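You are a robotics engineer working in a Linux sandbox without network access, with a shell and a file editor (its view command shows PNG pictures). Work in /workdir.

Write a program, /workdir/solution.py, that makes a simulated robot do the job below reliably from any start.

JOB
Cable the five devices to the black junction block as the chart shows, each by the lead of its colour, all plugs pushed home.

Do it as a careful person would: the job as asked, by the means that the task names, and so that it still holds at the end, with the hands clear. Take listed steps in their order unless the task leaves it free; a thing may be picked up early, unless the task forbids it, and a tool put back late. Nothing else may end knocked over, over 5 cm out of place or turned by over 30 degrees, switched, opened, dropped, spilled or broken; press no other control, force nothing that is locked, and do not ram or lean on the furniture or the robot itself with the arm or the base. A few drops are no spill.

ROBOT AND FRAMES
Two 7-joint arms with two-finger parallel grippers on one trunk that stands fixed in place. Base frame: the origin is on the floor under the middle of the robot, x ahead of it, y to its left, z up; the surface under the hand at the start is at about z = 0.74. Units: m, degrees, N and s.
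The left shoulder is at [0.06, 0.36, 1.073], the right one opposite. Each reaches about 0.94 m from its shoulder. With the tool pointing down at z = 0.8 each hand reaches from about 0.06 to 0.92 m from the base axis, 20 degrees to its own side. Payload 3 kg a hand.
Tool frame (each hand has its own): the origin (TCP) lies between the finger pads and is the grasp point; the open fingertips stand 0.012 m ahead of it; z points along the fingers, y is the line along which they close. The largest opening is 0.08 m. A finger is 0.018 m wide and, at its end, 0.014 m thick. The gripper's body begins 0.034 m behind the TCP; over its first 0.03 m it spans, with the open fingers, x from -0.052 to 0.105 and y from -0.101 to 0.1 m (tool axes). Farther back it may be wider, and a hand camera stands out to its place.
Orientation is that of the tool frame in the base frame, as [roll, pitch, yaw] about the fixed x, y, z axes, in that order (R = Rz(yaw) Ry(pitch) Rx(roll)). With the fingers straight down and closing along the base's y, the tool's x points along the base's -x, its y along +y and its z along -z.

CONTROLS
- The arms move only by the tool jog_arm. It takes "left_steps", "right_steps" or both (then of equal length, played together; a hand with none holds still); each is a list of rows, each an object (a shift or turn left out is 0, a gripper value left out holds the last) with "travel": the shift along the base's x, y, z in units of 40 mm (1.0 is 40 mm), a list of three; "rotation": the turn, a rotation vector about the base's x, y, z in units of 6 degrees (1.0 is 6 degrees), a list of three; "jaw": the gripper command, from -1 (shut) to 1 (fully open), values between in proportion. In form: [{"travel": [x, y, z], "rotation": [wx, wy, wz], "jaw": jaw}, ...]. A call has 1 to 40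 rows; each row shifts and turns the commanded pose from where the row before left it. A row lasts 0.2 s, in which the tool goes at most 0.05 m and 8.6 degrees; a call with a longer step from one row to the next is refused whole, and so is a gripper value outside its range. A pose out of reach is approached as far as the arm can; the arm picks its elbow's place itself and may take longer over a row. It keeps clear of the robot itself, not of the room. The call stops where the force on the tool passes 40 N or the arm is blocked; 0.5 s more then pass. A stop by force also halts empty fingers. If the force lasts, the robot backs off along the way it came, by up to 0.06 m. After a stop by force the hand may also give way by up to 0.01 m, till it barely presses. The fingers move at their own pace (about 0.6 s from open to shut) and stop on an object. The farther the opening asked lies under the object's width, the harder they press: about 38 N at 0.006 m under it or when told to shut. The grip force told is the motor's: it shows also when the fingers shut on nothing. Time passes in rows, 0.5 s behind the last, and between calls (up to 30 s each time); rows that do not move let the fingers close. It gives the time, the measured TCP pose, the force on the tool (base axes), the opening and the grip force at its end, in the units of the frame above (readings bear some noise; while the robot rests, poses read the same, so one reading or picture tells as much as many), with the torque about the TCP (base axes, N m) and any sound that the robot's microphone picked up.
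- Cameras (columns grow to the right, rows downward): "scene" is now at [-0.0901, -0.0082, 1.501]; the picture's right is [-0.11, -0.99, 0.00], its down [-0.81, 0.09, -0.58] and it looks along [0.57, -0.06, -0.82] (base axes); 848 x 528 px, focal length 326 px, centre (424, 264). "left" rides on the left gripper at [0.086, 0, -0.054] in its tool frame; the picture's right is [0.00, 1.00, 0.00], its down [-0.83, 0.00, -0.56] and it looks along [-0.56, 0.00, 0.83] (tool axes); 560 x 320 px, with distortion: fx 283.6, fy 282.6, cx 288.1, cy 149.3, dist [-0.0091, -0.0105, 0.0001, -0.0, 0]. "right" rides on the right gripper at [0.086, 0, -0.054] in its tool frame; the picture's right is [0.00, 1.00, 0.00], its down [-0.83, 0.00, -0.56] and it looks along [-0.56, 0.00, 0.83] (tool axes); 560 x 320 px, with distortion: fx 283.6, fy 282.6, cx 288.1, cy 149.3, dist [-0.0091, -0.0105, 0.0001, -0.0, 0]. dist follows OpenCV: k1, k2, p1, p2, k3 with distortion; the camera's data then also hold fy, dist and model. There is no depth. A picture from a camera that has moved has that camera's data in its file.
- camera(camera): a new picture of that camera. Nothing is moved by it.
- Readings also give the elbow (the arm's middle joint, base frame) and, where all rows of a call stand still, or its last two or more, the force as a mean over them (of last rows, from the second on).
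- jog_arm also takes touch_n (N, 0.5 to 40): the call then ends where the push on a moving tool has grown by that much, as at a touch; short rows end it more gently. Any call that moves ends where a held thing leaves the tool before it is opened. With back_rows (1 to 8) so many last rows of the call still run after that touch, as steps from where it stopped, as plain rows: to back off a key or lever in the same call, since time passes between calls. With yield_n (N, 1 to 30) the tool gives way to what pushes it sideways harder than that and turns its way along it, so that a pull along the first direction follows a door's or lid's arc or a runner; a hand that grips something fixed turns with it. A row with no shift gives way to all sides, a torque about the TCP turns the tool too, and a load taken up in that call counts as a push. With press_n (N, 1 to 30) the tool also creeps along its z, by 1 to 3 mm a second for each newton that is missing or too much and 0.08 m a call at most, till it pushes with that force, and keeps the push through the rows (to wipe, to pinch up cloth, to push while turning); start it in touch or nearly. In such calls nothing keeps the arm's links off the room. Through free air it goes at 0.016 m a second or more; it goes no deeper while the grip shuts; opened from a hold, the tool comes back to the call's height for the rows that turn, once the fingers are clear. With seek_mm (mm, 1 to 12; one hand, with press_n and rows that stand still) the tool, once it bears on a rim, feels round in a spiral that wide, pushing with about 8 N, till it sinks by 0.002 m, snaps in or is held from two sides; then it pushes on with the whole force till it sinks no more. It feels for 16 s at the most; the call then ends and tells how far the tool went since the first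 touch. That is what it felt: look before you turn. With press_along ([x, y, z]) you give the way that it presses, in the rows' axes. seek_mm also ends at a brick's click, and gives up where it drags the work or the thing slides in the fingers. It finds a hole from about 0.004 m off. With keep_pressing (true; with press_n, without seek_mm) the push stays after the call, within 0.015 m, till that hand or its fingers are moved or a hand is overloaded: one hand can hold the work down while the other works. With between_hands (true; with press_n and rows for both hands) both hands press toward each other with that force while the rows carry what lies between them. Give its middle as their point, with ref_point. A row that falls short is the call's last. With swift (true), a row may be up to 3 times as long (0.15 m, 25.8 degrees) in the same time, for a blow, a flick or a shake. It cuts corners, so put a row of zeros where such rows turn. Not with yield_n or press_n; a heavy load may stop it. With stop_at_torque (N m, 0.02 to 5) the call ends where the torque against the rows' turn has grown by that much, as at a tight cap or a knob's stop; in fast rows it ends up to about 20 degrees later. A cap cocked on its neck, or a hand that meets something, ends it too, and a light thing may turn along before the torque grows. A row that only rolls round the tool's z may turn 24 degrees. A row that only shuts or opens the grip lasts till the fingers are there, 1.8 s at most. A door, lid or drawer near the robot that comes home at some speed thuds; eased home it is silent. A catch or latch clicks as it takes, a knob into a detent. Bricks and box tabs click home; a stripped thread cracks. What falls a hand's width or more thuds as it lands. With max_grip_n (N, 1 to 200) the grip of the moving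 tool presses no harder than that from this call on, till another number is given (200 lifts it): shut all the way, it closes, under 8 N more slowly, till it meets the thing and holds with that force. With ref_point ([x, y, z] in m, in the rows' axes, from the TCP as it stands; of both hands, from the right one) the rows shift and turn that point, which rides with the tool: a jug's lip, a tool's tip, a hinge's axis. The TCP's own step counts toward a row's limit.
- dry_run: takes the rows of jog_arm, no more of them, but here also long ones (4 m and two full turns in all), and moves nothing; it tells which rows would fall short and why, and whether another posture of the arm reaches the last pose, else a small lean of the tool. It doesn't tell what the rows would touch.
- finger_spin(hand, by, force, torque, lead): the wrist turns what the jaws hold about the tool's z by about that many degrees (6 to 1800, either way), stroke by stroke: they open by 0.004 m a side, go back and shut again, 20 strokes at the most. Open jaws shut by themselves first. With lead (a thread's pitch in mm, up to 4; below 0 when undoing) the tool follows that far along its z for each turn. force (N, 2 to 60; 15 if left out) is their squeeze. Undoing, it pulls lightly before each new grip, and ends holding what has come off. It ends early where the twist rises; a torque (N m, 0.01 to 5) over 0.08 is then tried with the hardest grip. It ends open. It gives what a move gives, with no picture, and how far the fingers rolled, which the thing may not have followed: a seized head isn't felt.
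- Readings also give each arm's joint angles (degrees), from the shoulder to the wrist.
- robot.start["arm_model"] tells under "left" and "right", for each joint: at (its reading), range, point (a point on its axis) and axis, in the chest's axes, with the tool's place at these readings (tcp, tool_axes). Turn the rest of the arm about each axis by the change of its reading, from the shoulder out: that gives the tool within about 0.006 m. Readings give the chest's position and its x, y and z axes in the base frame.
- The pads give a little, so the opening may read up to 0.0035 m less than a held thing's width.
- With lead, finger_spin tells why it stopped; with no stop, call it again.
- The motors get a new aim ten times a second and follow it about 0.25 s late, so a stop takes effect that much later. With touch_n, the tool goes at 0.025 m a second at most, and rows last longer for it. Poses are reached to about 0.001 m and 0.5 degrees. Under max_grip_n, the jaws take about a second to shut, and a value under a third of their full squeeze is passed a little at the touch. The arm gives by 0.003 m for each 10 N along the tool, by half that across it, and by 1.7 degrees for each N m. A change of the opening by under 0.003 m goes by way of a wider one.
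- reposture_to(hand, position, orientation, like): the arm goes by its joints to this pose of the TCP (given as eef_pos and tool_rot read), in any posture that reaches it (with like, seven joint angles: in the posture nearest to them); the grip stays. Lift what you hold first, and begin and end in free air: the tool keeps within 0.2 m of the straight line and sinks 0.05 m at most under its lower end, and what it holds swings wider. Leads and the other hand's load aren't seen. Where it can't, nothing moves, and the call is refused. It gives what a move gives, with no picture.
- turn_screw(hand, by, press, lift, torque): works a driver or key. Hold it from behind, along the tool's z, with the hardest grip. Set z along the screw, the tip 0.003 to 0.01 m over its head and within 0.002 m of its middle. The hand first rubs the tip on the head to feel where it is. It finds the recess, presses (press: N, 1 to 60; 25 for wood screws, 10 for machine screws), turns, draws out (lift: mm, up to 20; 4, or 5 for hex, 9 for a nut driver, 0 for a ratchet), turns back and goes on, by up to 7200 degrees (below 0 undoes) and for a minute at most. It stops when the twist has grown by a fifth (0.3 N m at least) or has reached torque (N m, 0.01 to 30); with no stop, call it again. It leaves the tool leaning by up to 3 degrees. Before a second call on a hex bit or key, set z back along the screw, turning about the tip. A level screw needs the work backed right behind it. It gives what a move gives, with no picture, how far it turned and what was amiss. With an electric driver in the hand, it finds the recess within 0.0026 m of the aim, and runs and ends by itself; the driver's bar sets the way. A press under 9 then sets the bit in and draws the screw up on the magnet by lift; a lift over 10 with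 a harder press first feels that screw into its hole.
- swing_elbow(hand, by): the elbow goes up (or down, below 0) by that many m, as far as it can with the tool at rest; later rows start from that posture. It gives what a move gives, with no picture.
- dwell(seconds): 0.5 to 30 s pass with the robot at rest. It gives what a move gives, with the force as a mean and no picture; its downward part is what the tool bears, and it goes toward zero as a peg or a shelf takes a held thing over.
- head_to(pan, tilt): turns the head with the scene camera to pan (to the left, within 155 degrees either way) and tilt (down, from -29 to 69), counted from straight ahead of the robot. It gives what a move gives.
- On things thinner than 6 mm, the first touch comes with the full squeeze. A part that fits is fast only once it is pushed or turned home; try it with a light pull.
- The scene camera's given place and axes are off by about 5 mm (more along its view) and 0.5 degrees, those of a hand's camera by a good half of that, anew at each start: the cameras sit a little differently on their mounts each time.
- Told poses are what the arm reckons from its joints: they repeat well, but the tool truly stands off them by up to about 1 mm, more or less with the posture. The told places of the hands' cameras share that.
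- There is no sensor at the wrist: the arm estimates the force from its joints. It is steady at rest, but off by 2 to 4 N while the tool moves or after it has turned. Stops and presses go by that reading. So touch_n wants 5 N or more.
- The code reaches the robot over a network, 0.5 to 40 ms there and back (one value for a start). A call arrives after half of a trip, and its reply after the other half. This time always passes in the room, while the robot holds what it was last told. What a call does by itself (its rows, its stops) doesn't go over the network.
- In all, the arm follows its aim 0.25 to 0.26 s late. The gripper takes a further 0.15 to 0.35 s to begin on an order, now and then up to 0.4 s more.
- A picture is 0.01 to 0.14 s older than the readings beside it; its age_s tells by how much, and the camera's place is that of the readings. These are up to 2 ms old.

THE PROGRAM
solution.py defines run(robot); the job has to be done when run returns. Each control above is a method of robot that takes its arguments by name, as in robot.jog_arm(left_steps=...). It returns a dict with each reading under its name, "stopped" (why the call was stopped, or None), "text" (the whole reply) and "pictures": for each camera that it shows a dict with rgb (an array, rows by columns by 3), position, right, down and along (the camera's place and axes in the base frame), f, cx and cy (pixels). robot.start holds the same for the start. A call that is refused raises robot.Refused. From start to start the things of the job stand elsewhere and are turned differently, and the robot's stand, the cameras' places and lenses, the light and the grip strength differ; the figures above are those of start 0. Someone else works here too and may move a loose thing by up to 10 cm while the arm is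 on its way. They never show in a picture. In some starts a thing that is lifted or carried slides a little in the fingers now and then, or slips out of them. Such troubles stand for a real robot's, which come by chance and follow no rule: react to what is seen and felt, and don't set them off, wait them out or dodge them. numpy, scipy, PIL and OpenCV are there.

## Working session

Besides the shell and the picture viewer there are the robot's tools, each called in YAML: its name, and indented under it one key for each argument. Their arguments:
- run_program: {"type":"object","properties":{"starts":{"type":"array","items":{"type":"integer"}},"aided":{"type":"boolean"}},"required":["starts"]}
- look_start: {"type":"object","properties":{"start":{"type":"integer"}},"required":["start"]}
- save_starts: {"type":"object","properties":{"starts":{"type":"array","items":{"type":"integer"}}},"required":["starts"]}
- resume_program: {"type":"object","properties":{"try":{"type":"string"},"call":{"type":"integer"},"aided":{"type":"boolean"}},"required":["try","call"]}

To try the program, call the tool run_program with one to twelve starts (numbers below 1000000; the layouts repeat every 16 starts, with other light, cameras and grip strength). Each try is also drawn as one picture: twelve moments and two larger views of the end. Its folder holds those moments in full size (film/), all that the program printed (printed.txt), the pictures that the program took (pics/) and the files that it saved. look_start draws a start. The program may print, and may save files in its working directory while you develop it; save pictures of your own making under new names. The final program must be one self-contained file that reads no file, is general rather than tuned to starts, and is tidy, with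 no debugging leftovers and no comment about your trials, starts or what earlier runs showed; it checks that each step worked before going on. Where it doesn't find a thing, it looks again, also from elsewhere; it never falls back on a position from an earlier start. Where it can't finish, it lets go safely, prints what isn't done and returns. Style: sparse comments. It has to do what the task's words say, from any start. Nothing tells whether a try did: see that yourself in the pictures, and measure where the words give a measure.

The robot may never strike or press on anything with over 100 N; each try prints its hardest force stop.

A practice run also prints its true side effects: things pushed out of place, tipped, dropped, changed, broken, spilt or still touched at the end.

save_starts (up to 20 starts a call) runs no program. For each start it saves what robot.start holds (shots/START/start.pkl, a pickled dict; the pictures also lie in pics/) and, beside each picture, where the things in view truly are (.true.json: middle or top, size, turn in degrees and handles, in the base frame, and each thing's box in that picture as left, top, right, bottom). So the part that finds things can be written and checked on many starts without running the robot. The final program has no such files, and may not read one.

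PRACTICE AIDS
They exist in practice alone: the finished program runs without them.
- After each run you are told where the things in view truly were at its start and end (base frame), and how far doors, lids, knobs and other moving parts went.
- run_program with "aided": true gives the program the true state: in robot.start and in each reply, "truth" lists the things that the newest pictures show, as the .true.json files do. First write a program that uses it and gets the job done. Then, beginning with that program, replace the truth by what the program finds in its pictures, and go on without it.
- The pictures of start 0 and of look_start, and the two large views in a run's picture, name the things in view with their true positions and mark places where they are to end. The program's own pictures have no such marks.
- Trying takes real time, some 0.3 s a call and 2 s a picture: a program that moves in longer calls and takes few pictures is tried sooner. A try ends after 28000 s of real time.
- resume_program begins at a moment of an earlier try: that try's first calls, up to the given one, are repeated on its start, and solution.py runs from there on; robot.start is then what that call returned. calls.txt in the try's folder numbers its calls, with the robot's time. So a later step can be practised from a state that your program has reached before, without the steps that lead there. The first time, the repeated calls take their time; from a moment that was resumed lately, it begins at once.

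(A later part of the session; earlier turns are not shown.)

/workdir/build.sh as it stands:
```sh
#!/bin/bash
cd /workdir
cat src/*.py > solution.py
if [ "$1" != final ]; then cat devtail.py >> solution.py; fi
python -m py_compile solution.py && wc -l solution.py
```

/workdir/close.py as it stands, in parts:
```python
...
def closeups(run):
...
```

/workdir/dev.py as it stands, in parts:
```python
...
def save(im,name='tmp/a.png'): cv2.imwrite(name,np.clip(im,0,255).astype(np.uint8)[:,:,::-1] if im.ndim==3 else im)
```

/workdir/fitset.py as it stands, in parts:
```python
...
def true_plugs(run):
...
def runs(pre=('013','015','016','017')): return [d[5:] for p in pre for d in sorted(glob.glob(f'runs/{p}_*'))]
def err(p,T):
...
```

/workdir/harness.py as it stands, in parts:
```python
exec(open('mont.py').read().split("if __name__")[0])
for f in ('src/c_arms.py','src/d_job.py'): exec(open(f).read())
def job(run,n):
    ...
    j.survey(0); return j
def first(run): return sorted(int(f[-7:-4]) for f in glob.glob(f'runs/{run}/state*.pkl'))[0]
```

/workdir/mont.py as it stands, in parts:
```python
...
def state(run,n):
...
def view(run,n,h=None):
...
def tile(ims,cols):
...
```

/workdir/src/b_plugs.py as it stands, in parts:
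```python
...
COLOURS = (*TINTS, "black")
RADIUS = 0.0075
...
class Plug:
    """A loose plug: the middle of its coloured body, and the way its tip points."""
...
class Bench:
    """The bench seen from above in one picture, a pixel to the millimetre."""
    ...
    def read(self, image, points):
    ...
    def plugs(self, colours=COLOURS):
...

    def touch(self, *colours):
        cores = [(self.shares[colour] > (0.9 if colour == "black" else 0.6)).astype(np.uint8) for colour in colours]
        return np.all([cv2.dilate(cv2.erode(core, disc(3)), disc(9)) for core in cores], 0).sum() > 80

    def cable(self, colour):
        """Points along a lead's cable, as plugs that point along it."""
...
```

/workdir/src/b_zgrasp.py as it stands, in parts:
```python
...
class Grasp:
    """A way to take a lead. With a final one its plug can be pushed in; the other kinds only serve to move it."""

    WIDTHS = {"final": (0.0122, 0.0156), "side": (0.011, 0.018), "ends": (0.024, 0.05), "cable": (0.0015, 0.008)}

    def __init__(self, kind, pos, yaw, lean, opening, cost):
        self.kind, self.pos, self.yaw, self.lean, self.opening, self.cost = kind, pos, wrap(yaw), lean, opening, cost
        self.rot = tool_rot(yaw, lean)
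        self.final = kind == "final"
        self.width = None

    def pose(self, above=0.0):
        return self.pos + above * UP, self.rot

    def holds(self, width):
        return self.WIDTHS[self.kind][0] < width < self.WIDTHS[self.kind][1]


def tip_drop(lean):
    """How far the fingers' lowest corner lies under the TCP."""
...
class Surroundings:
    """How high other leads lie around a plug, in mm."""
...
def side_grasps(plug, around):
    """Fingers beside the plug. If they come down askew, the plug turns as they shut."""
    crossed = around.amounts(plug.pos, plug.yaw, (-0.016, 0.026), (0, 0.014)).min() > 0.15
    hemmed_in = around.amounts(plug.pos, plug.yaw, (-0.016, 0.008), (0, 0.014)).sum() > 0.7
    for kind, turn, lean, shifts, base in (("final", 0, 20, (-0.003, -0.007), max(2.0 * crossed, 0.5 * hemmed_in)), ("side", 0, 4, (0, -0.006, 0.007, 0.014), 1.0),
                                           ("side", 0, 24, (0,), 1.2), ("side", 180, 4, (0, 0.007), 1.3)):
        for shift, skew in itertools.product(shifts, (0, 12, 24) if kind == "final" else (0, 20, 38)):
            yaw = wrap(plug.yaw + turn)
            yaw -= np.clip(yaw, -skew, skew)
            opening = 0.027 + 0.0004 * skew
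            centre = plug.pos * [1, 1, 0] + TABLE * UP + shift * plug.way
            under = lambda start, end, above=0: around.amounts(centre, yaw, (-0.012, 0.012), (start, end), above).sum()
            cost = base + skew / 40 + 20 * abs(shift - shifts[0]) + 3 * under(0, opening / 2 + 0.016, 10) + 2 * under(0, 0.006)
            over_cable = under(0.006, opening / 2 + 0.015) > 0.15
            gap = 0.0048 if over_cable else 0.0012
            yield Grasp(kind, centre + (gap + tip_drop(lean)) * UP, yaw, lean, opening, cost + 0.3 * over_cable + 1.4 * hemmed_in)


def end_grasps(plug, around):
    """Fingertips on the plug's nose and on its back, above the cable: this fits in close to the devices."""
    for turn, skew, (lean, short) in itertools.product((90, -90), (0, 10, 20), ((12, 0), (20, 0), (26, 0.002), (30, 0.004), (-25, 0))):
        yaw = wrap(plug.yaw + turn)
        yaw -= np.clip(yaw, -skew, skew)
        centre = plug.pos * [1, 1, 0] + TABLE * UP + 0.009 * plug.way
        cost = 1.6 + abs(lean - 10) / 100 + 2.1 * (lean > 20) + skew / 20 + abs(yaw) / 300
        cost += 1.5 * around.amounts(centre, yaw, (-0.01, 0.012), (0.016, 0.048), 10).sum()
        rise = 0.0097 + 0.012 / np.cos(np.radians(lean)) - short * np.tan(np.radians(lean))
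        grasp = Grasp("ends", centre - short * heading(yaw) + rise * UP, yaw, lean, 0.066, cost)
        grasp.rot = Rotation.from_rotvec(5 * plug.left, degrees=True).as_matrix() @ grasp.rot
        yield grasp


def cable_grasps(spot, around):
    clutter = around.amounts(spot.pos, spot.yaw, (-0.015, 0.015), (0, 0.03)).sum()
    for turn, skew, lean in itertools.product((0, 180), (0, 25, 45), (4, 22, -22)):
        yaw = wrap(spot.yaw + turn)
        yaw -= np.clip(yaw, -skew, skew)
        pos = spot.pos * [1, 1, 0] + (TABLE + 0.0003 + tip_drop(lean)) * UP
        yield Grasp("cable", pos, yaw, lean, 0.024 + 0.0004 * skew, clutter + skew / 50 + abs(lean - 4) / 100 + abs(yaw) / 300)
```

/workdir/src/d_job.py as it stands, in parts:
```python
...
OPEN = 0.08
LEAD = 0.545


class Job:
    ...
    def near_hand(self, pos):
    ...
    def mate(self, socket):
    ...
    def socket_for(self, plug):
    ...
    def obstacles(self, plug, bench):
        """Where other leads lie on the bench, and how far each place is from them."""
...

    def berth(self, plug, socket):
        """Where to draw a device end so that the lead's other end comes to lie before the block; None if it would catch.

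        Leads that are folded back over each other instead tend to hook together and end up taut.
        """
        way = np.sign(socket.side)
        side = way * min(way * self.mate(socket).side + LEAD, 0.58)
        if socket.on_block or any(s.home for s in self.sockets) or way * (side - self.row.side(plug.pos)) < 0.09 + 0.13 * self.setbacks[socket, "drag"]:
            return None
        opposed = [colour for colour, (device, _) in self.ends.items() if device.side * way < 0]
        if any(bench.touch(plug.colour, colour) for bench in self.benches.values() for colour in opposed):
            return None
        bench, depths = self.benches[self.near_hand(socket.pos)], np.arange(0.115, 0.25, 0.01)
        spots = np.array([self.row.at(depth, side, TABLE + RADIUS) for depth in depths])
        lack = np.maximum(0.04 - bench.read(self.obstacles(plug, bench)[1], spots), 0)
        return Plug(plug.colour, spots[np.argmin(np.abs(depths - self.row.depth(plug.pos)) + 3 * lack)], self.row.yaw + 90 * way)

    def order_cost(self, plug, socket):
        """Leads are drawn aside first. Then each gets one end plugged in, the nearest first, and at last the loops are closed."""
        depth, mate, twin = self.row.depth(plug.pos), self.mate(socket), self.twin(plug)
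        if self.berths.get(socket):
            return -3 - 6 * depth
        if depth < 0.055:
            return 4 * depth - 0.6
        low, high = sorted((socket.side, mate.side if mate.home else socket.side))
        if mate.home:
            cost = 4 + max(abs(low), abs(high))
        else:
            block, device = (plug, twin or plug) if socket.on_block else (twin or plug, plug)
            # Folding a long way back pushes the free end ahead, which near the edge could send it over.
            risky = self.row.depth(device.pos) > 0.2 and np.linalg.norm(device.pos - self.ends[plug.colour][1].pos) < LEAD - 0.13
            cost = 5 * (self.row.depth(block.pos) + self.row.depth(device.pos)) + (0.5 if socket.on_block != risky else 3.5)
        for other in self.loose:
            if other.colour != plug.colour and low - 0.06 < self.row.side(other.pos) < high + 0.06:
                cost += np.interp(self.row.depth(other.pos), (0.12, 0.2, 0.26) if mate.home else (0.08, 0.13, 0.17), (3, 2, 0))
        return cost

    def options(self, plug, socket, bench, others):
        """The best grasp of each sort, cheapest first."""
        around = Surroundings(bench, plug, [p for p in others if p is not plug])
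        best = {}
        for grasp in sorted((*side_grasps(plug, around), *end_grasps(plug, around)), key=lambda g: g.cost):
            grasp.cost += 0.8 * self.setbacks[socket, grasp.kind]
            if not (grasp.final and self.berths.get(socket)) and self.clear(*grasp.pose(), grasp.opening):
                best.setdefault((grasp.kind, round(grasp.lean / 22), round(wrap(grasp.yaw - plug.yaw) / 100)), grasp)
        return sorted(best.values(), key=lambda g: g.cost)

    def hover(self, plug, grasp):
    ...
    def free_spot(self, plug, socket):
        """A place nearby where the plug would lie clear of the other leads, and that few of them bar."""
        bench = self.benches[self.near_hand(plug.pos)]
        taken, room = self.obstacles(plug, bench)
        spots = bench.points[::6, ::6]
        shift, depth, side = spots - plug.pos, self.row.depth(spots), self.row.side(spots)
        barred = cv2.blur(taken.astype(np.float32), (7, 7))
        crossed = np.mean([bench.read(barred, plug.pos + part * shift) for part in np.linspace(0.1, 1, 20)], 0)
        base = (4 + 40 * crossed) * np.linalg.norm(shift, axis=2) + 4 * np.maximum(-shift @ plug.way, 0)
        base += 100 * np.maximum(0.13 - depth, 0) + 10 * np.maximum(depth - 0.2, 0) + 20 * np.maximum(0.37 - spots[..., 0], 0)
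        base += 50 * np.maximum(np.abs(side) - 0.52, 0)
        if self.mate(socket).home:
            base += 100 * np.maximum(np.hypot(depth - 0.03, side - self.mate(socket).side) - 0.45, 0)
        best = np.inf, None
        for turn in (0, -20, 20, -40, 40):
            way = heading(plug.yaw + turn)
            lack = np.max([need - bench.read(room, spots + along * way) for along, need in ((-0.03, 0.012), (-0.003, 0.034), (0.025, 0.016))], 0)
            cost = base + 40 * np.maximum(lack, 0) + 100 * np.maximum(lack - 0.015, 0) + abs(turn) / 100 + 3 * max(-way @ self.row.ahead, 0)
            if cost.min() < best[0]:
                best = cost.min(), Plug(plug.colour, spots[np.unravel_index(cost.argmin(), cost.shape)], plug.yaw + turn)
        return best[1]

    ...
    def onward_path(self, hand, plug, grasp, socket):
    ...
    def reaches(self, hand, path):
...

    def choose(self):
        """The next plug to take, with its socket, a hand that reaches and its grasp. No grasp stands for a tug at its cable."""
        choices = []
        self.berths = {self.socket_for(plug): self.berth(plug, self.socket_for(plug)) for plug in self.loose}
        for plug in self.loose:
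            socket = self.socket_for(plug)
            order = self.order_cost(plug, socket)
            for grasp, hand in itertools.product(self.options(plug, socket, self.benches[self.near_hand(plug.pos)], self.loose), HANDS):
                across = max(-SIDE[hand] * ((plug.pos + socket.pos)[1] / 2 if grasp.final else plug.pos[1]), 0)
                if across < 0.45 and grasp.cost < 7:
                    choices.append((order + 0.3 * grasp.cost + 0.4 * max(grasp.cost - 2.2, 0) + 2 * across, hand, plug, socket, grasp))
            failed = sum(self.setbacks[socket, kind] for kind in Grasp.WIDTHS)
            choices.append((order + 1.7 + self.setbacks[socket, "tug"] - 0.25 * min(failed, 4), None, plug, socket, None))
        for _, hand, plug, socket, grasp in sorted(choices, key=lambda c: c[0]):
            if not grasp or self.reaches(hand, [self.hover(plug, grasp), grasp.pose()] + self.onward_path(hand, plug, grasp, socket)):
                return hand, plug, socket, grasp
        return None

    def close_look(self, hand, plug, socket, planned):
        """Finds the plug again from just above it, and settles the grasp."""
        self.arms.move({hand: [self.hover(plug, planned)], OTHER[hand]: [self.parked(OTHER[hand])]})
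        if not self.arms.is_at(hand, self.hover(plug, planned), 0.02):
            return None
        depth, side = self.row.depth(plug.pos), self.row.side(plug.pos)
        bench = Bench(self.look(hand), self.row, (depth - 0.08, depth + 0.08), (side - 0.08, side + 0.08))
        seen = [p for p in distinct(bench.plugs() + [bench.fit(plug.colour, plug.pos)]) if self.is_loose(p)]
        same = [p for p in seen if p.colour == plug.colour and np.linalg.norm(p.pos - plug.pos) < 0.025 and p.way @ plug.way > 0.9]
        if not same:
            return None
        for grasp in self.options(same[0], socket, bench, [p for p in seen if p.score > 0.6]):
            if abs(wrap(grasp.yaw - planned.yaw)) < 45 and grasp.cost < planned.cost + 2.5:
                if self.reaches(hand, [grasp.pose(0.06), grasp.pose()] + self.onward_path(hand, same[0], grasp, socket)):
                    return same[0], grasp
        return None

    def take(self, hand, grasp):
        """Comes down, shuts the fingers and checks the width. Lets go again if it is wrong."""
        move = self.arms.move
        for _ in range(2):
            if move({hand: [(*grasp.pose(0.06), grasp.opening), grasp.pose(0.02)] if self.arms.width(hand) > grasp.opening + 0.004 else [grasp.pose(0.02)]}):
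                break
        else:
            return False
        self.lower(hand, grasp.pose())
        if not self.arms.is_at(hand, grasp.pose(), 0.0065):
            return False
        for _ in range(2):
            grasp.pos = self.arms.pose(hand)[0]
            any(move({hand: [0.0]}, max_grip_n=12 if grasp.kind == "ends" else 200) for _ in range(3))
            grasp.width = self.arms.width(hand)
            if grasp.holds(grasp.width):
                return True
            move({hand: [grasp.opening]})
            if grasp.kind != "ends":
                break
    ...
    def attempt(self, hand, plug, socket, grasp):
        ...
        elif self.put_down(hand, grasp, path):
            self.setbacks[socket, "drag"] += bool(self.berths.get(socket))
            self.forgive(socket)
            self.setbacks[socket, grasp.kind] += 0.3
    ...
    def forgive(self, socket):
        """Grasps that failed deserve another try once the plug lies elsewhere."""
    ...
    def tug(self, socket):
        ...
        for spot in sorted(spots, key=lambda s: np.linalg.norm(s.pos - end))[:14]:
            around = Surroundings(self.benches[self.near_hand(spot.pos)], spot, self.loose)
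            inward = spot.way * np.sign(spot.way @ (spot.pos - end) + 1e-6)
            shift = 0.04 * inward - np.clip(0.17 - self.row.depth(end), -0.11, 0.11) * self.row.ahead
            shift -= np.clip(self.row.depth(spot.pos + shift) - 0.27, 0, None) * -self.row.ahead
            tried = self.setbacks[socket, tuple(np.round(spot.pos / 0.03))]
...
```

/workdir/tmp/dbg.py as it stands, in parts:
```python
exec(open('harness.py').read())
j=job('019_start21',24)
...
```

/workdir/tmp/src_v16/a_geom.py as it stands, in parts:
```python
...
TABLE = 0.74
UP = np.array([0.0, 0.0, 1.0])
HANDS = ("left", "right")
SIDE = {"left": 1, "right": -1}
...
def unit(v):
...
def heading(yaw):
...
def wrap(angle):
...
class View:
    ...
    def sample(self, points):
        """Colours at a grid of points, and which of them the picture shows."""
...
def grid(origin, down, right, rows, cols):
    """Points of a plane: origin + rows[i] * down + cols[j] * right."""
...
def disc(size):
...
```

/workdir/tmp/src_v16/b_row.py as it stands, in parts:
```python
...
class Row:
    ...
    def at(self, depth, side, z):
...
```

```bash
cd /workdir && cat > tmp/nw.py <<'E'
exec(open('fitset.py').read().split("def evaluate")[0])
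rows=[]
for run in runs(('013','015','016','017')):
    T=true_plugs(run); row=state(run,0)[0]
    first=[l for l in open(f'runs/{run}/log.txt') if ' survey ' in l][0]
    P=[(c,int(a),int(b)) for c,a,b in re.findall(r'(\w\w)\((-?\d+),(-?\d+),',first)]
    for n,h,col,d,u in closeups(run):
        if any(c==col[:2] and abs(a-1000*d)<1.5 and abs(b-1000*u)<1.5 for c,a,b in P):
            v=view(run,n,h); b=Bench(v,row,(d-0.08,d+0.08),(u-0.08,u+0.08)); at=row.at(d,u,0.7475)
            ps=[p for p in b.plugs([col]) if np.linalg.norm(p.pos-at)<0.025]
            if ps:
                s=unit(at-v.pos); rows.append((d,run,n,h[0],col[:2],err(ps[0],T),np.degrees(np.arctan2(s[0],-s[2])),np.degrees(np.arctan2(s[1],-s[2])),np.linalg.norm(at-v.pos)))
for r in sorted(rows,key=lambda r:r[0]):
    if r[0]<0.07: print('%.3f'%r[0],*r[1:5],r[5],'sight %.0f %.0f %.3f'%r[6:])
e=np.array([r[5] for r in rows if r[0]>=0.07]); print(len(e),np.percentile(e,[10,50,90],axis=0))
E
python3 tmp/nw.py
```

```text
0.025 015_start8 10 r ye [-6.2 -1.6  0.   0.9] sight 39 1 0.197
0.026 016_start8 19 r ye [-5.7 -1.8 -1.   0.9] sight 39 2 0.197
0.026 017_start8 16 r ye [-6.2 -1.5  0.   0.9] sight 39 0 0.196
0.027 015_start6 10 r or [-5.5 -0.3  0.   0.9] sight 39 -0 0.203
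0.027 017_start6 13 r or [-6.5 -0.   0.   0.9] sight 39 1 0.204
0.028 013_start10 10 l ye [-7.9  0.4  0.   0.9] sight 38 1 0.198
0.028 017_start14 19 r pu [-5.1 -0.8 -1.   0.9] sight 39 2 0.197
0.030 015_start3 13 r ye [-2.8  0.6 -1.   0.9] sight 39 7 0.194
0.032 017_start9 13 r or [-5.6 -1.1 -1.   0.9] sight 39 -4 0.199
0.036 013_start9 10 l ye [-6.8 -0.3  0.   0.9] sight 39 -2 0.204
0.037 015_start8 13 r bl [-5.8 -3.3  0.   0.8] sight 39 3 0.197
0.039 017_start1 16 r ye [-5.9  2.   0.   0.9] sight 38 5 0.194
0.040 017_start3 16 l pu [-5.5 -0.2  1.   0.9] sight 38 -9 0.193
0.041 015_start3 10 l pu [-4.9 -0.4  0.   0.9] sight 38 -9 0.193
0.041 017_start12 16 r ye [-5.5 -1.1 -1.   0.9] sight 30 3 0.185
0.043 015_start7 10 l ye [-3.4  0.   1.   0.9] sight 29 -2 0.183
0.043 017_start15 19 r ye [-5.9 -0.3 -1.   0.9] sight 29 -6 0.182
0.045 013_start2 13 r or [-4.1 -1.   0.   0.9] sight 30 1 0.186
0.048 015_start4 10 r or [-5.  -1.  -1.   0.9] sight 30 1 0.181
0.052 016_start11 28 r pu [-3.6 -1.6  0.   0.9] sight 29 1 0.185
0.057 015_start0 13 l ye [-4.2 -0.2  0.   0.9] sight 29 -2 0.183
0.061 013_start2 19 l ye [-4.7  1.2 -8.   0.9] sight 28 -9 0.182
54 [[-7.4 -1.3 -1.   0.8]
 [-5.7 -0.4  0.   0.9]
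 [-4.2  0.5  1.   0.9]]
```

```bash
cd /workdir && cp -r src tmp/src_v19 && python3 - <<'E'
import re
def sub(f,a,b):
    s=open(f).read(); assert s.count(a)==1,(f,a,s.count(a)); open(f,'w').write(s.replace(a,b))
g='src/b_zgrasp.py'
sub(g,'''"ends": (0.024, 0.05), "cable": (0.0015, 0.008)}''','''"ends": (0.024, 0.05), "corners": (0.024, 0.058), "cable": (0.0015, 0.008)}''')
sub(g,'''("side", 0, 24, (0,), 1.2), ("side", 180, 4, (0, 0.007), 1.3)):''','''("side", 0, 24, (0,), 1.2), ("side", 180, 4, (0, 0.007), 1.3), ("cable", 0, 4, (-0.04, -0.055), 2.6)):''')
sub(g,'''cost + 0.3 * over_cable + 1.4 * hemmed_in)''','''cost + 0.3 * over_cable + 1.4 * hemmed_in * (kind != "cable"))''')
sub(g,'''((12, 0), (20, 0), (26, 0.002), (30, 0.004), (-25, 0))''','''((12, 0), (20, 0), (26, 0.002), (-25, 0))''')
sub(g,'''+ 2.1 * (lean > 20)''','''+ 0.4 * (lean > 20)''')
sub(g,'''def cable_grasps(spot, around):''','''def corner_grasps(plug, around):
    """The same with the front corners of the fingertips, which stand on the bench; the one at the nose toes in."""
    for turn, (toe, extra), lean in itertools.product((90, -90), ((14, 0), (7, 0.05), (0, 0.5)), (20, 26)):
        yaw, tilt = plug.yaw + turn, np.radians(lean)
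        back = 0.001 + 0.012 * np.sin(tilt) + 0.009 * np.cos(tilt) - 0.0225 * np.sin(np.radians(toe))
        centre = plug.pos * [1, 1, 0] + TABLE * UP + 0.009 * plug.way - back * heading(yaw)
        cost = 1.7 + extra + (lean - 20) / 30 + abs(wrap(yaw)) / 300
        cost += 0.3 * around.amounts(centre, yaw, (-0.006, 0.008), (0.016, 0.048)).sum()
        cost += 1.5 * around.amounts(centre, yaw, (-0.012, 0.014), (0.016, 0.048), 10).sum()
        yield Grasp("corners", centre + (0.0008 + tip_drop(lean)) * UP, yaw + np.sign(turn) * toe, lean, 0.066, cost)


def cable_grasps(spot, around):''')

p='src/b_plugs.py'
sub(p,'''    def touch(self, *colours):
        cores = [(self.shares[colour] > (0.9 if colour == "black" else 0.6)).astype(np.uint8) for colour in colours]
        return np.all([cv2.dilate(cv2.erode(core, disc(3)), disc(9)) for core in cores], 0).sum() > 80
''','''    def core(self, colour):
        return (self.shares[colour] > (0.9 if colour == "black" else 0.6)).astype(np.uint8)

    def touch(self, *colours):
        return np.all([cv2.dilate(cv2.erode(self.core(colour), disc(3)), disc(9)) for colour in colours], 0).sum() > 80

    def cover(self, plug):
        """The colour of a lead that lies across this plug's cable close behind it, if any."""
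        labels = cv2.connectedComponents(self.core(plug.colour))[1]
        distance = np.linalg.norm(self.points - plug.pos, axis=2)
        piece = np.isin(labels, labels[distance < 0.012]) & (labels > 0)
        if not piece.any() or distance[piece].max() > 0.2:
            return None
        end = np.linalg.norm(self.points - self.points[piece][distance[piece].argmax()], axis=2) < 0.008
        amounts = {colour: cv2.erode(self.core(colour), disc(3))[end].sum() for colour in COLOURS if colour != plug.colour}
        return max(amounts, key=amounts.get) if max(amounts.values()) > 8 else None
''')
E
cat > tmp/cov.py <<'E'
exec(open('harness.py').read())
ims=[];neg=[]
for run in sys.argv[1:]:
    done=set()
    for n in sorted(int(f[-7:-4]) for f in glob.glob(f'runs/{run}/state*.pkl'))[:12]:
        j=job(run,n)
        for p in j.loose:
            b=j.benches[j.near_hand(p.pos)]; c=b.cover(p)
            key=(p.colour,*np.round(p.pos/0.02),c)
            if key in done: continue
            done.add(key)
            pts=grid(p.pos,p.left,-p.way,np.arange(-0.05,0.05,0.001),np.arange(-0.04,0.22,0.001))
            near=[k for k in COLOURS if k!=p.colour and ((cv2.dilate(b.core(p.colour),disc(5))&cv2.erode(b.core(k),disc(3))).astype(bool)&(np.linalg.norm(b.points-p.pos,axis=2)<0.19)).sum()>5]
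            if c or near:
                im=np.ascontiguousarray(b.view.sample(pts)[0]); cv2.putText(im,f'{run[-2:]} {n} {p.colour[:2]} {c}',(3,12),0,0.45,(255,255,255) if c else (255,120,120),1)
                (ims if c else neg).append(im)
print(len(ims),len(neg))
save(tile(ims+neg,7))
E
time python3 tmp/cov.py 019_start21 019_start20 019_start24 019_start22 019_start26
```

```text
63 29
real	4m39.978s
user	4m7.848s
sys	0m57.213s
```

View /workdir/tmp/a.png

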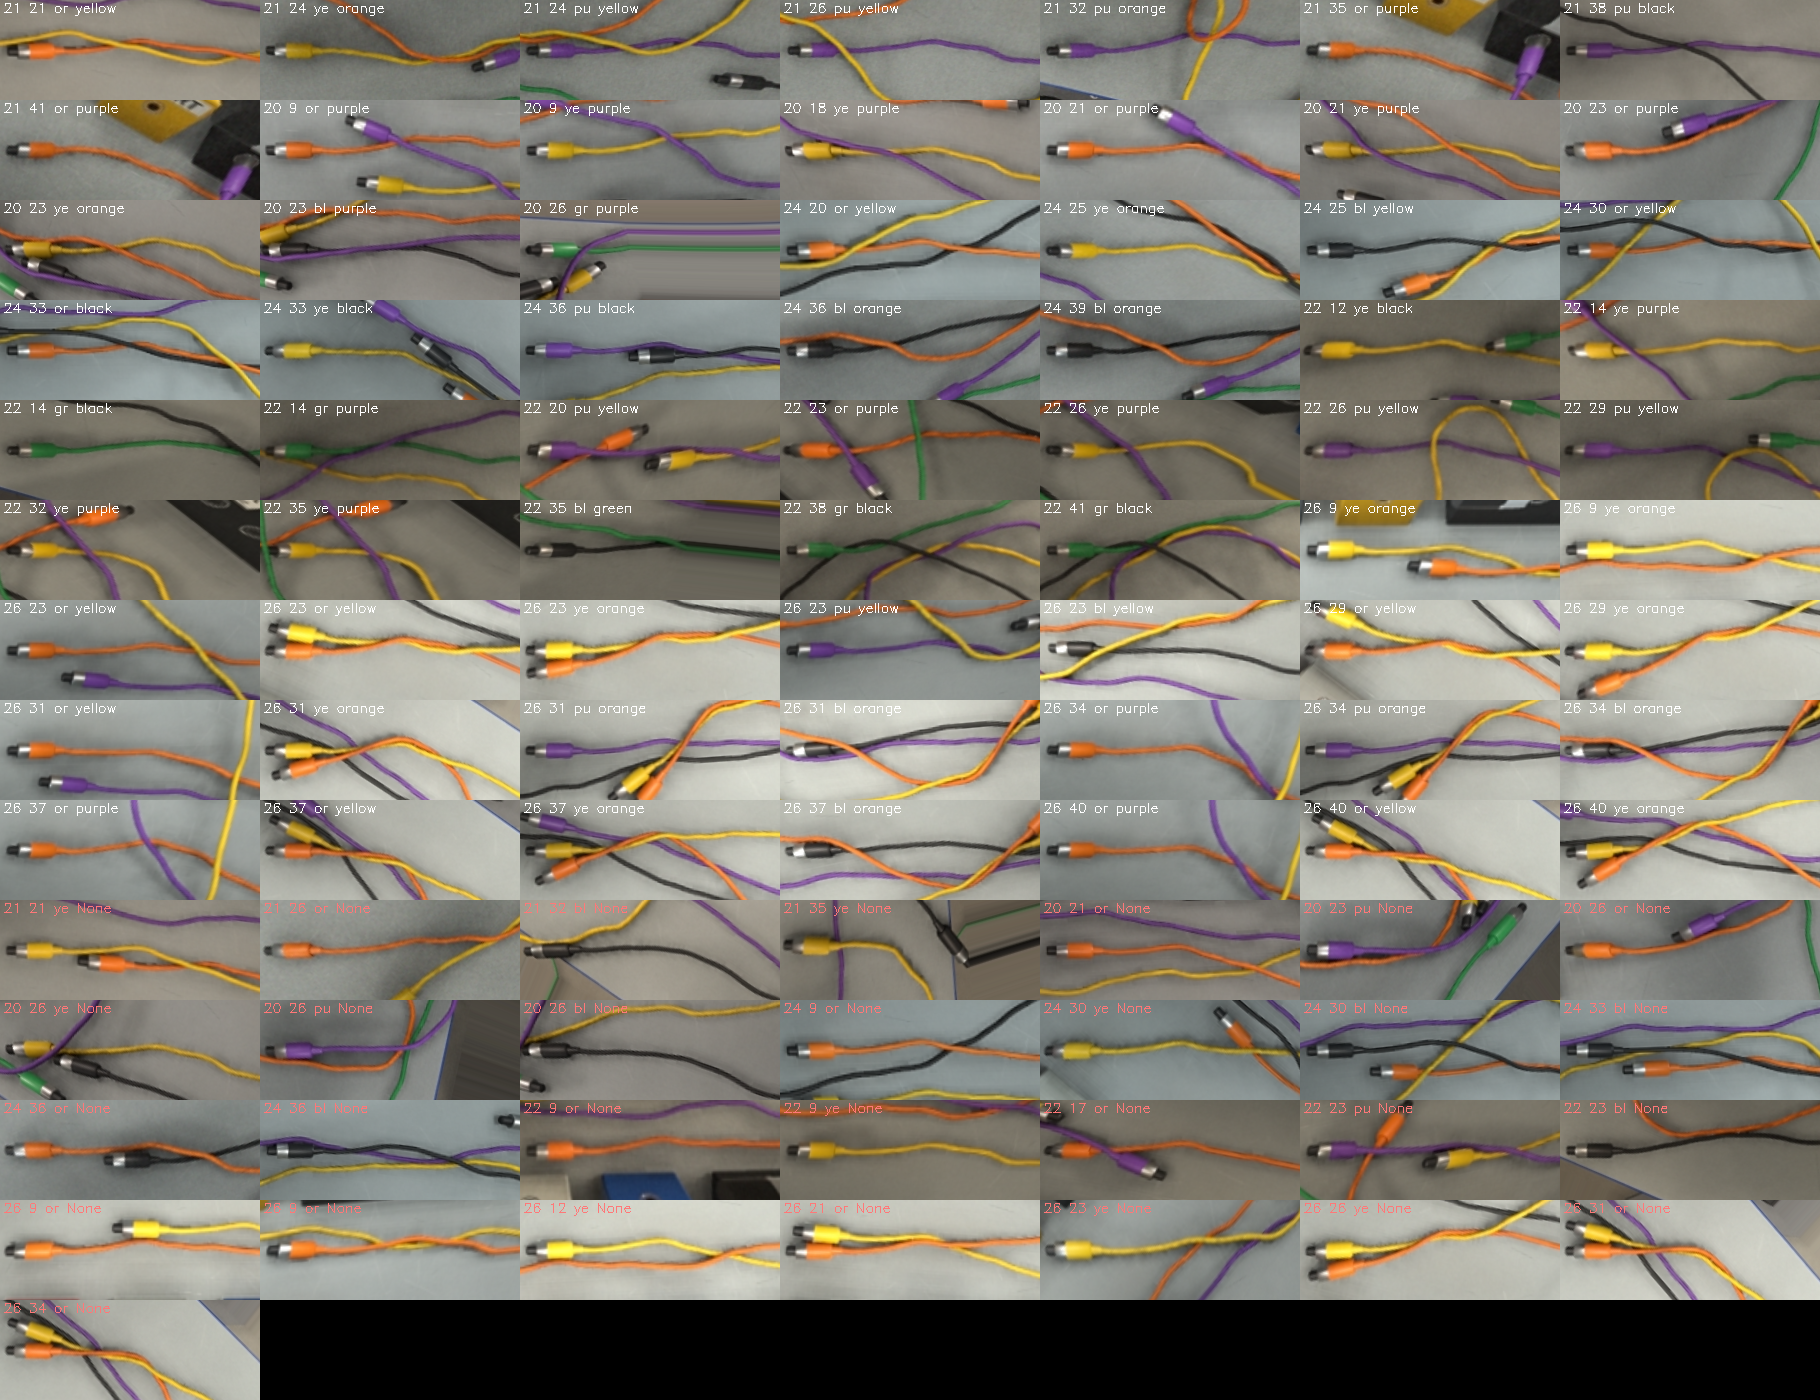

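```bash
cd /workdir && python3 - <<'E'
def sub(f,a,b):
    s=open(f).read(); assert s.count(a)==1,(f,a,s.count(a)); open(f,'w').write(s.replace(a,b))
j='src/d_job.py'
s=open(j).read()
a=s.index('    def berth(self'); b=s.index('    def order_cost(')
s=s[:a]+'''    def bench_of(self, plug):
        return self.benches[self.near_hand(plug.pos)]

    def failures(self, socket):
        return sum(self.setbacks[socket, kind] for kind in Grasp.WIDTHS)

    def is_stuck(self, plug):
        """Whether it lies along the devices, too close to them to be taken."""
        socket = self.socket_for(plug)
        return (self.row.depth(plug.pos) < 0.06 and abs(plug.way @ self.row.ahead) < 0.6
                and (self.failures(socket) > 1.6 or not self.options(plug, socket, self.bench_of(plug), self.loose)))

    def berth(self, plug, socket):
        """Where to draw a plug so that the lead's other end comes free of the devices, or comes to lie before the block.

        Leads that are folded back over each other instead tend to hook together and end up taut.
        """
        twin, drags = self.twin(plug), self.setbacks[socket, "drag"]
        depth, side = self.row.depth(plug.pos), self.row.side(plug.pos)
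        if twin and drags < 3 and self.is_stuck(twin):
            way = np.sign(side - self.row.side(twin.pos))
            depth, goal = max(depth, 0.17), np.clip(side + 0.12 * way, -0.58, 0.58)
        else:
            way = np.sign(socket.side)
            goal = way * min(way * self.mate(socket).side + LEAD, 0.58)
            if socket.on_block or any(s.home for s in self.sockets) or way * (goal - side) < 0.09 + 0.13 * drags:
                return None
            opposed = [colour for colour, (device, _) in self.ends.items() if device.side * way < 0]
            if any(bench.touch(plug.colour, colour) for bench in self.benches.values() for colour in opposed):
                return None
        bench, depths = self.bench_of(plug), np.arange(0.115, 0.25, 0.01)
        spots = np.array([self.row.at(d, goal, TABLE + RADIUS) for d in depths])
        lack = np.maximum(0.04 - bench.read(self.obstacles(plug, bench)[1], spots), 0)
        return Plug(plug.colour, spots[np.argmin(np.abs(depths - depth) + 3 * lack)], self.row.yaw + 90 * way)

'''+s[b:]
a=s.index('    def choose(self'); b=s.index('    def close_look(')
s=s[:a]+'''    def order(self):
        """Each loose plug's place in the order. Where leads cross, the upper one goes first, or it would be carried along."""
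        costs = {plug: self.order_cost(plug, self.socket_for(plug)) for plug in self.loose}
        order = dict(costs)
        for plug in self.loose:
            colour = costs[plug] > 0 and self.bench_of(plug).cover(plug)
            for upper in self.loose:
                if upper.colour == colour and np.linalg.norm(upper.pos - plug.pos) < 0.2:
                    order[upper] = min(order[upper], max(costs[plug] - 0.5, 0))
                    order[plug] += 1
        return order

    def choose(self):
        """The next plug to take, with its socket, a hand that reaches and its grasp. No grasp stands for a tug at its cable."""
        choices = []
        self.berths = {}
        self.berths = {self.socket_for(plug): self.berth(plug, self.socket_for(plug)) for plug in self.loose}
        at_edge = {p.colour for p in self.loose if self.row.depth(p.pos) > 0.22 and not any(s.home for s in self.ends[p.colour])}
        for plug, order in self.order().items():
            socket = self.socket_for(plug)
            # Moves that push a bight outward wait until no lead is left that it could sweep off the bench.
            wait = 10 * bool(at_edge - {plug.colour})
            for grasp, hand in itertools.product(self.options(plug, socket, self.bench_of(plug), self.loose), HANDS):
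                across = max(-SIDE[hand] * ((plug.pos + socket.pos)[1] / 2 if grasp.final else plug.pos[1]), 0)
                sweeps = self.mate(socket).home if grasp.final else plug.way @ self.row.ahead > 0.6
                if across < 0.45 and grasp.cost < 7:
                    cost = order + wait * sweeps + 0.3 * grasp.cost + 0.4 * max(grasp.cost - 2.2, 0) + 2 * across
                    choices.append((cost, hand, plug, socket, grasp))
            cost = max(order, 0) + wait + 2.4 + self.setbacks[socket, "tug"] - 0.25 * min(self.failures(socket), 4)
            choices.append((cost, None, plug, socket, None))
        for _, hand, plug, socket, grasp in sorted(choices, key=lambda c: c[0]):
            if not grasp or self.reaches(hand, [self.hover(plug, grasp), grasp.pose()] + self.onward_path(hand, plug, grasp, socket)):
                return hand, plug, socket, grasp
        return None

'''+s[b:]
open(j,'w').write(s)
sub(j,'''            cost = 5 * (self.row.depth(block.pos) + self.row.depth(device.pos)) + (0.5 if socket.on_block != risky else 3.5)
''','''            depths = [self.row.depth(end.pos) for end in (block, device)]
            cost = 5 * sum(depths) * (max(depths) < BRINK) + (0.5 if socket.on_block != risky else 3.5)
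''')
sub(j,'LEAD = 0.545\n','LEAD = 0.545\nBRINK = 0.29\n')
sub(j,'(*side_grasps(plug, around), *end_grasps(plug, around))','(*side_grasps(plug, around), *end_grasps(plug, around), *corner_grasps(plug, around))')
sub(j,'''        bench = self.benches[self.near_hand(plug.pos)]
        taken, room''','''        bench = self.bench_of(plug)
        taken, room''')
sub(j,'base += 100 * np.maximum(0.13 - depth, 0) + 10 *','base += 10 *')
sub(j,'''+ abs(turn) / 100 + 3 * max(-way @ self.row.ahead, 0)
''','''+ abs(turn) / 100 + 3 * max(-way @ self.row.ahead, 0)
            cost += 100 * np.maximum(np.interp(way @ self.row.ahead, (0.5, 0.95), (0.13, 0.085)) - depth, 0)
''')
sub(j,'max_grip_n=12 if grasp.kind == "ends" else 200','max_grip_n=12 if grasp.kind in ("ends", "corners") else 200')
sub(j,'''            self.setbacks[socket, "drag"] += bool(self.berths.get(socket))
''','''            if self.berths.get(socket):
                self.setbacks[socket, "drag"] += 1
                self.forgive(self.mate(socket))
''')
sub(j,'-0.11, 0.11) * self.row.ahead','-0.11, 0.08) * self.row.ahead')
sub(j,'self.row.depth(spot.pos + shift) - 0.27','self.row.depth(spot.pos + shift) - 0.24')
sub(j,'around = Surroundings(self.benches[self.near_hand(spot.pos)], spot, self.loose)','around = Surroundings(self.bench_of(spot), spot, self.loose)')
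E
./build.sh; cat > tmp/plan2.py <<'E'
exec(open('harness.py').read())
from multiprocessing import Pool
def one(a):
    run,n=a.split(':'); n=int(n) if n else first(run)
    j=job(run,n); t=time.time(); c=j.choose()
    s=f'{run}:{n} {len(j.loose)} '+str([(s.colour[:2],round(float(j.row.depth(b.pos)),3),round(float(j.row.side(b.pos)),2)) for s,b in j.berths.items() if b])+f' -> {c[1].colour} {c[2].side:.2f} {c[3] and (c[3].kind,c[3].lean)} {time.time()-t:.1f}s'
    for p,o in j.order().items():
        if j.row.depth(p.pos)<0.06: s+='\n     %s d%.0f yaw%.0f '%(p.colour,1000*j.row.depth(p.pos),p.yaw)+str([(g.kind,round(g.yaw),g.lean,round(float(g.cost),2)) for g in j.options(p,j.socket_for(p),j.bench_of(p),j.loose)])
    return s
with Pool(4) as P:
    for s in P.map(one,sys.argv[1:]): print(s)
E
nproc; python3 tmp/plan2.py 017_start1: 017_start3: 017_start6: 017_start8: 017_start9: 017_start12: 017_start14: 019_start26: 019_start21:21 019_start21:24 019_start20:21 019_start20:29
```

```text
1246 solution.py
2
017_start1:9 10 [('gr', 0.245, 0.5), ('bl', 0.205, -0.58)] -> green 0.19 ('side', 4) 1.0s
     orange d16 yaw-87 [('corners', 3, 26, 2.41), ('ends', 0, 26, 2.66)]
     yellow d39 yaw-83 [('corners', 21, 20, 1.72), ('ends', 7, 20, 1.72)]
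017_start3:9 10 [('gr', 0.245, 0.5), ('bl', 0.125, -0.58)] -> green 0.19 ('side', 4) 1.2s
     orange d57 yaw81 [('ends', -9, 12, 1.65), ('corners', -23, 20, 1.73)]
     orange d58 yaw-68 [('ends', 22, 12, 1.69), ('corners', 29, 20, 2.99), ('side', -30, 24, 4.03), ('cable', -30, 4, 4.23)]
     yellow d31 yaw-72 [('corners', 18, 20, 2.26), ('ends', 8, 26, 2.69)]
     purple d41 yaw80 [('ends', -10, 20, 1.73), ('corners', -17, 20, 1.78)]
017_start6:9 10 [('ye', 0.115, -0.55)] -> yellow -0.30 ('ends', 12) 0.9s
     orange d27 yaw-91 [('corners', 6, 20, 1.75), ('ends', -1, 26, 2.16)]
     orange d53 yaw88 [('ends', -2, 12, 1.63), ('corners', -16, 20, 1.71)]
     purple d22 yaw74 [('ends', -6, 26, 2.68)]
017_start8:9 10 [('ye', 0.115, -0.55), ('gr', 0.245, 0.49), ('pu', 0.185, -0.46)] -> green 0.18 ('side', 4) 1.0s
     yellow d39 yaw92 [('corners', -12, 20, 1.71), ('ends', 2, 20, 1.71)]
     yellow d25 yaw-90 [('ends', 0, 26, 2.16), ('corners', 14, 26, 2.46)]
     black d37 yaw-90 [('corners', 14, 20, 1.7), ('ends', 0, 20, 1.7)]
017_start9:9 10 [('pu', 0.155, -0.45)] -> purple -0.19 ('side', 4) 0.9s
     orange d32 yaw-95 [('corners', 9, 20, 1.72), ('ends', -5, 26, 2.18)]
     yellow d36 yaw87 [('corners', -17, 20, 1.71), ('ends', -3, 26, 2.17)]
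017_start12:9 10 [('or', 0.175, 0.38), ('gr', 0.245, 0.5), ('bl', 0.165, -0.58)] -> green 0.19 ('side', 4) 1.1s
     orange d16 yaw-74 []
     yellow d42 yaw-85 [('corners', 19, 20, 1.72), ('ends', 5, 20, 1.72)]
017_start14:9 10 [('ye', 0.135, -0.55), ('gr', 0.245, 0.5), ('bl', 0.225, -0.58)] -> green 0.19 ('side', 4) 1.0s
     orange d57 yaw89 [('ends', -1, 12, 1.62), ('corners', -15, 20, 2.32), ('ends', 179, -25, 2.55)]
     purple d29 yaw-86 [('corners', 11, 20, 1.76), ('ends', 4, 26, 2.17)]
019_start26:9 10 [('gr', 0.245, 0.5), ('bl', 0.155, -0.58)] -> green 0.19 ('side', 4) 1.3s
     orange d51 yaw-90 [('ends', 0, 12, 1.62), ('corners', 14, 20, 1.7)]
     orange d47 yaw85 [('ends', -5, 12, 1.64), ('corners', -19, 20, 1.72)]
     yellow d29 yaw90 [('corners', -7, 20, 1.75), ('ends', 0, 26, 2.16)]
019_start21:21 10 [] -> yellow -0.31 ('final', 20) 0.9s
019_start21:24 9 [] -> yellow -0.00 ('final', 20) 0.3s
     yellow d31 yaw36 [('cable', 16, 4, 3.1)]
019_start20:21 10 [] -> purple 0.10 ('ends', 26) 0.4s
     purple d43 yaw63 [('ends', -17, 26, 2.72), ('cable', 25, 4, 4.15)]
019_start20:29 9 [] -> purple -0.18 ('final', 20) 0.3s
     orange d54 yaw-12 [('final', -12, 20, 0.0), ('side', -12, 4, 1.0), ('side', -12, 24, 1.2), ('cable', -12, 4, 2.6)]
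     purple d35 yaw2 [('final', 2, 20, 0.08), ('cable', 2, 4, 2.6)]
```

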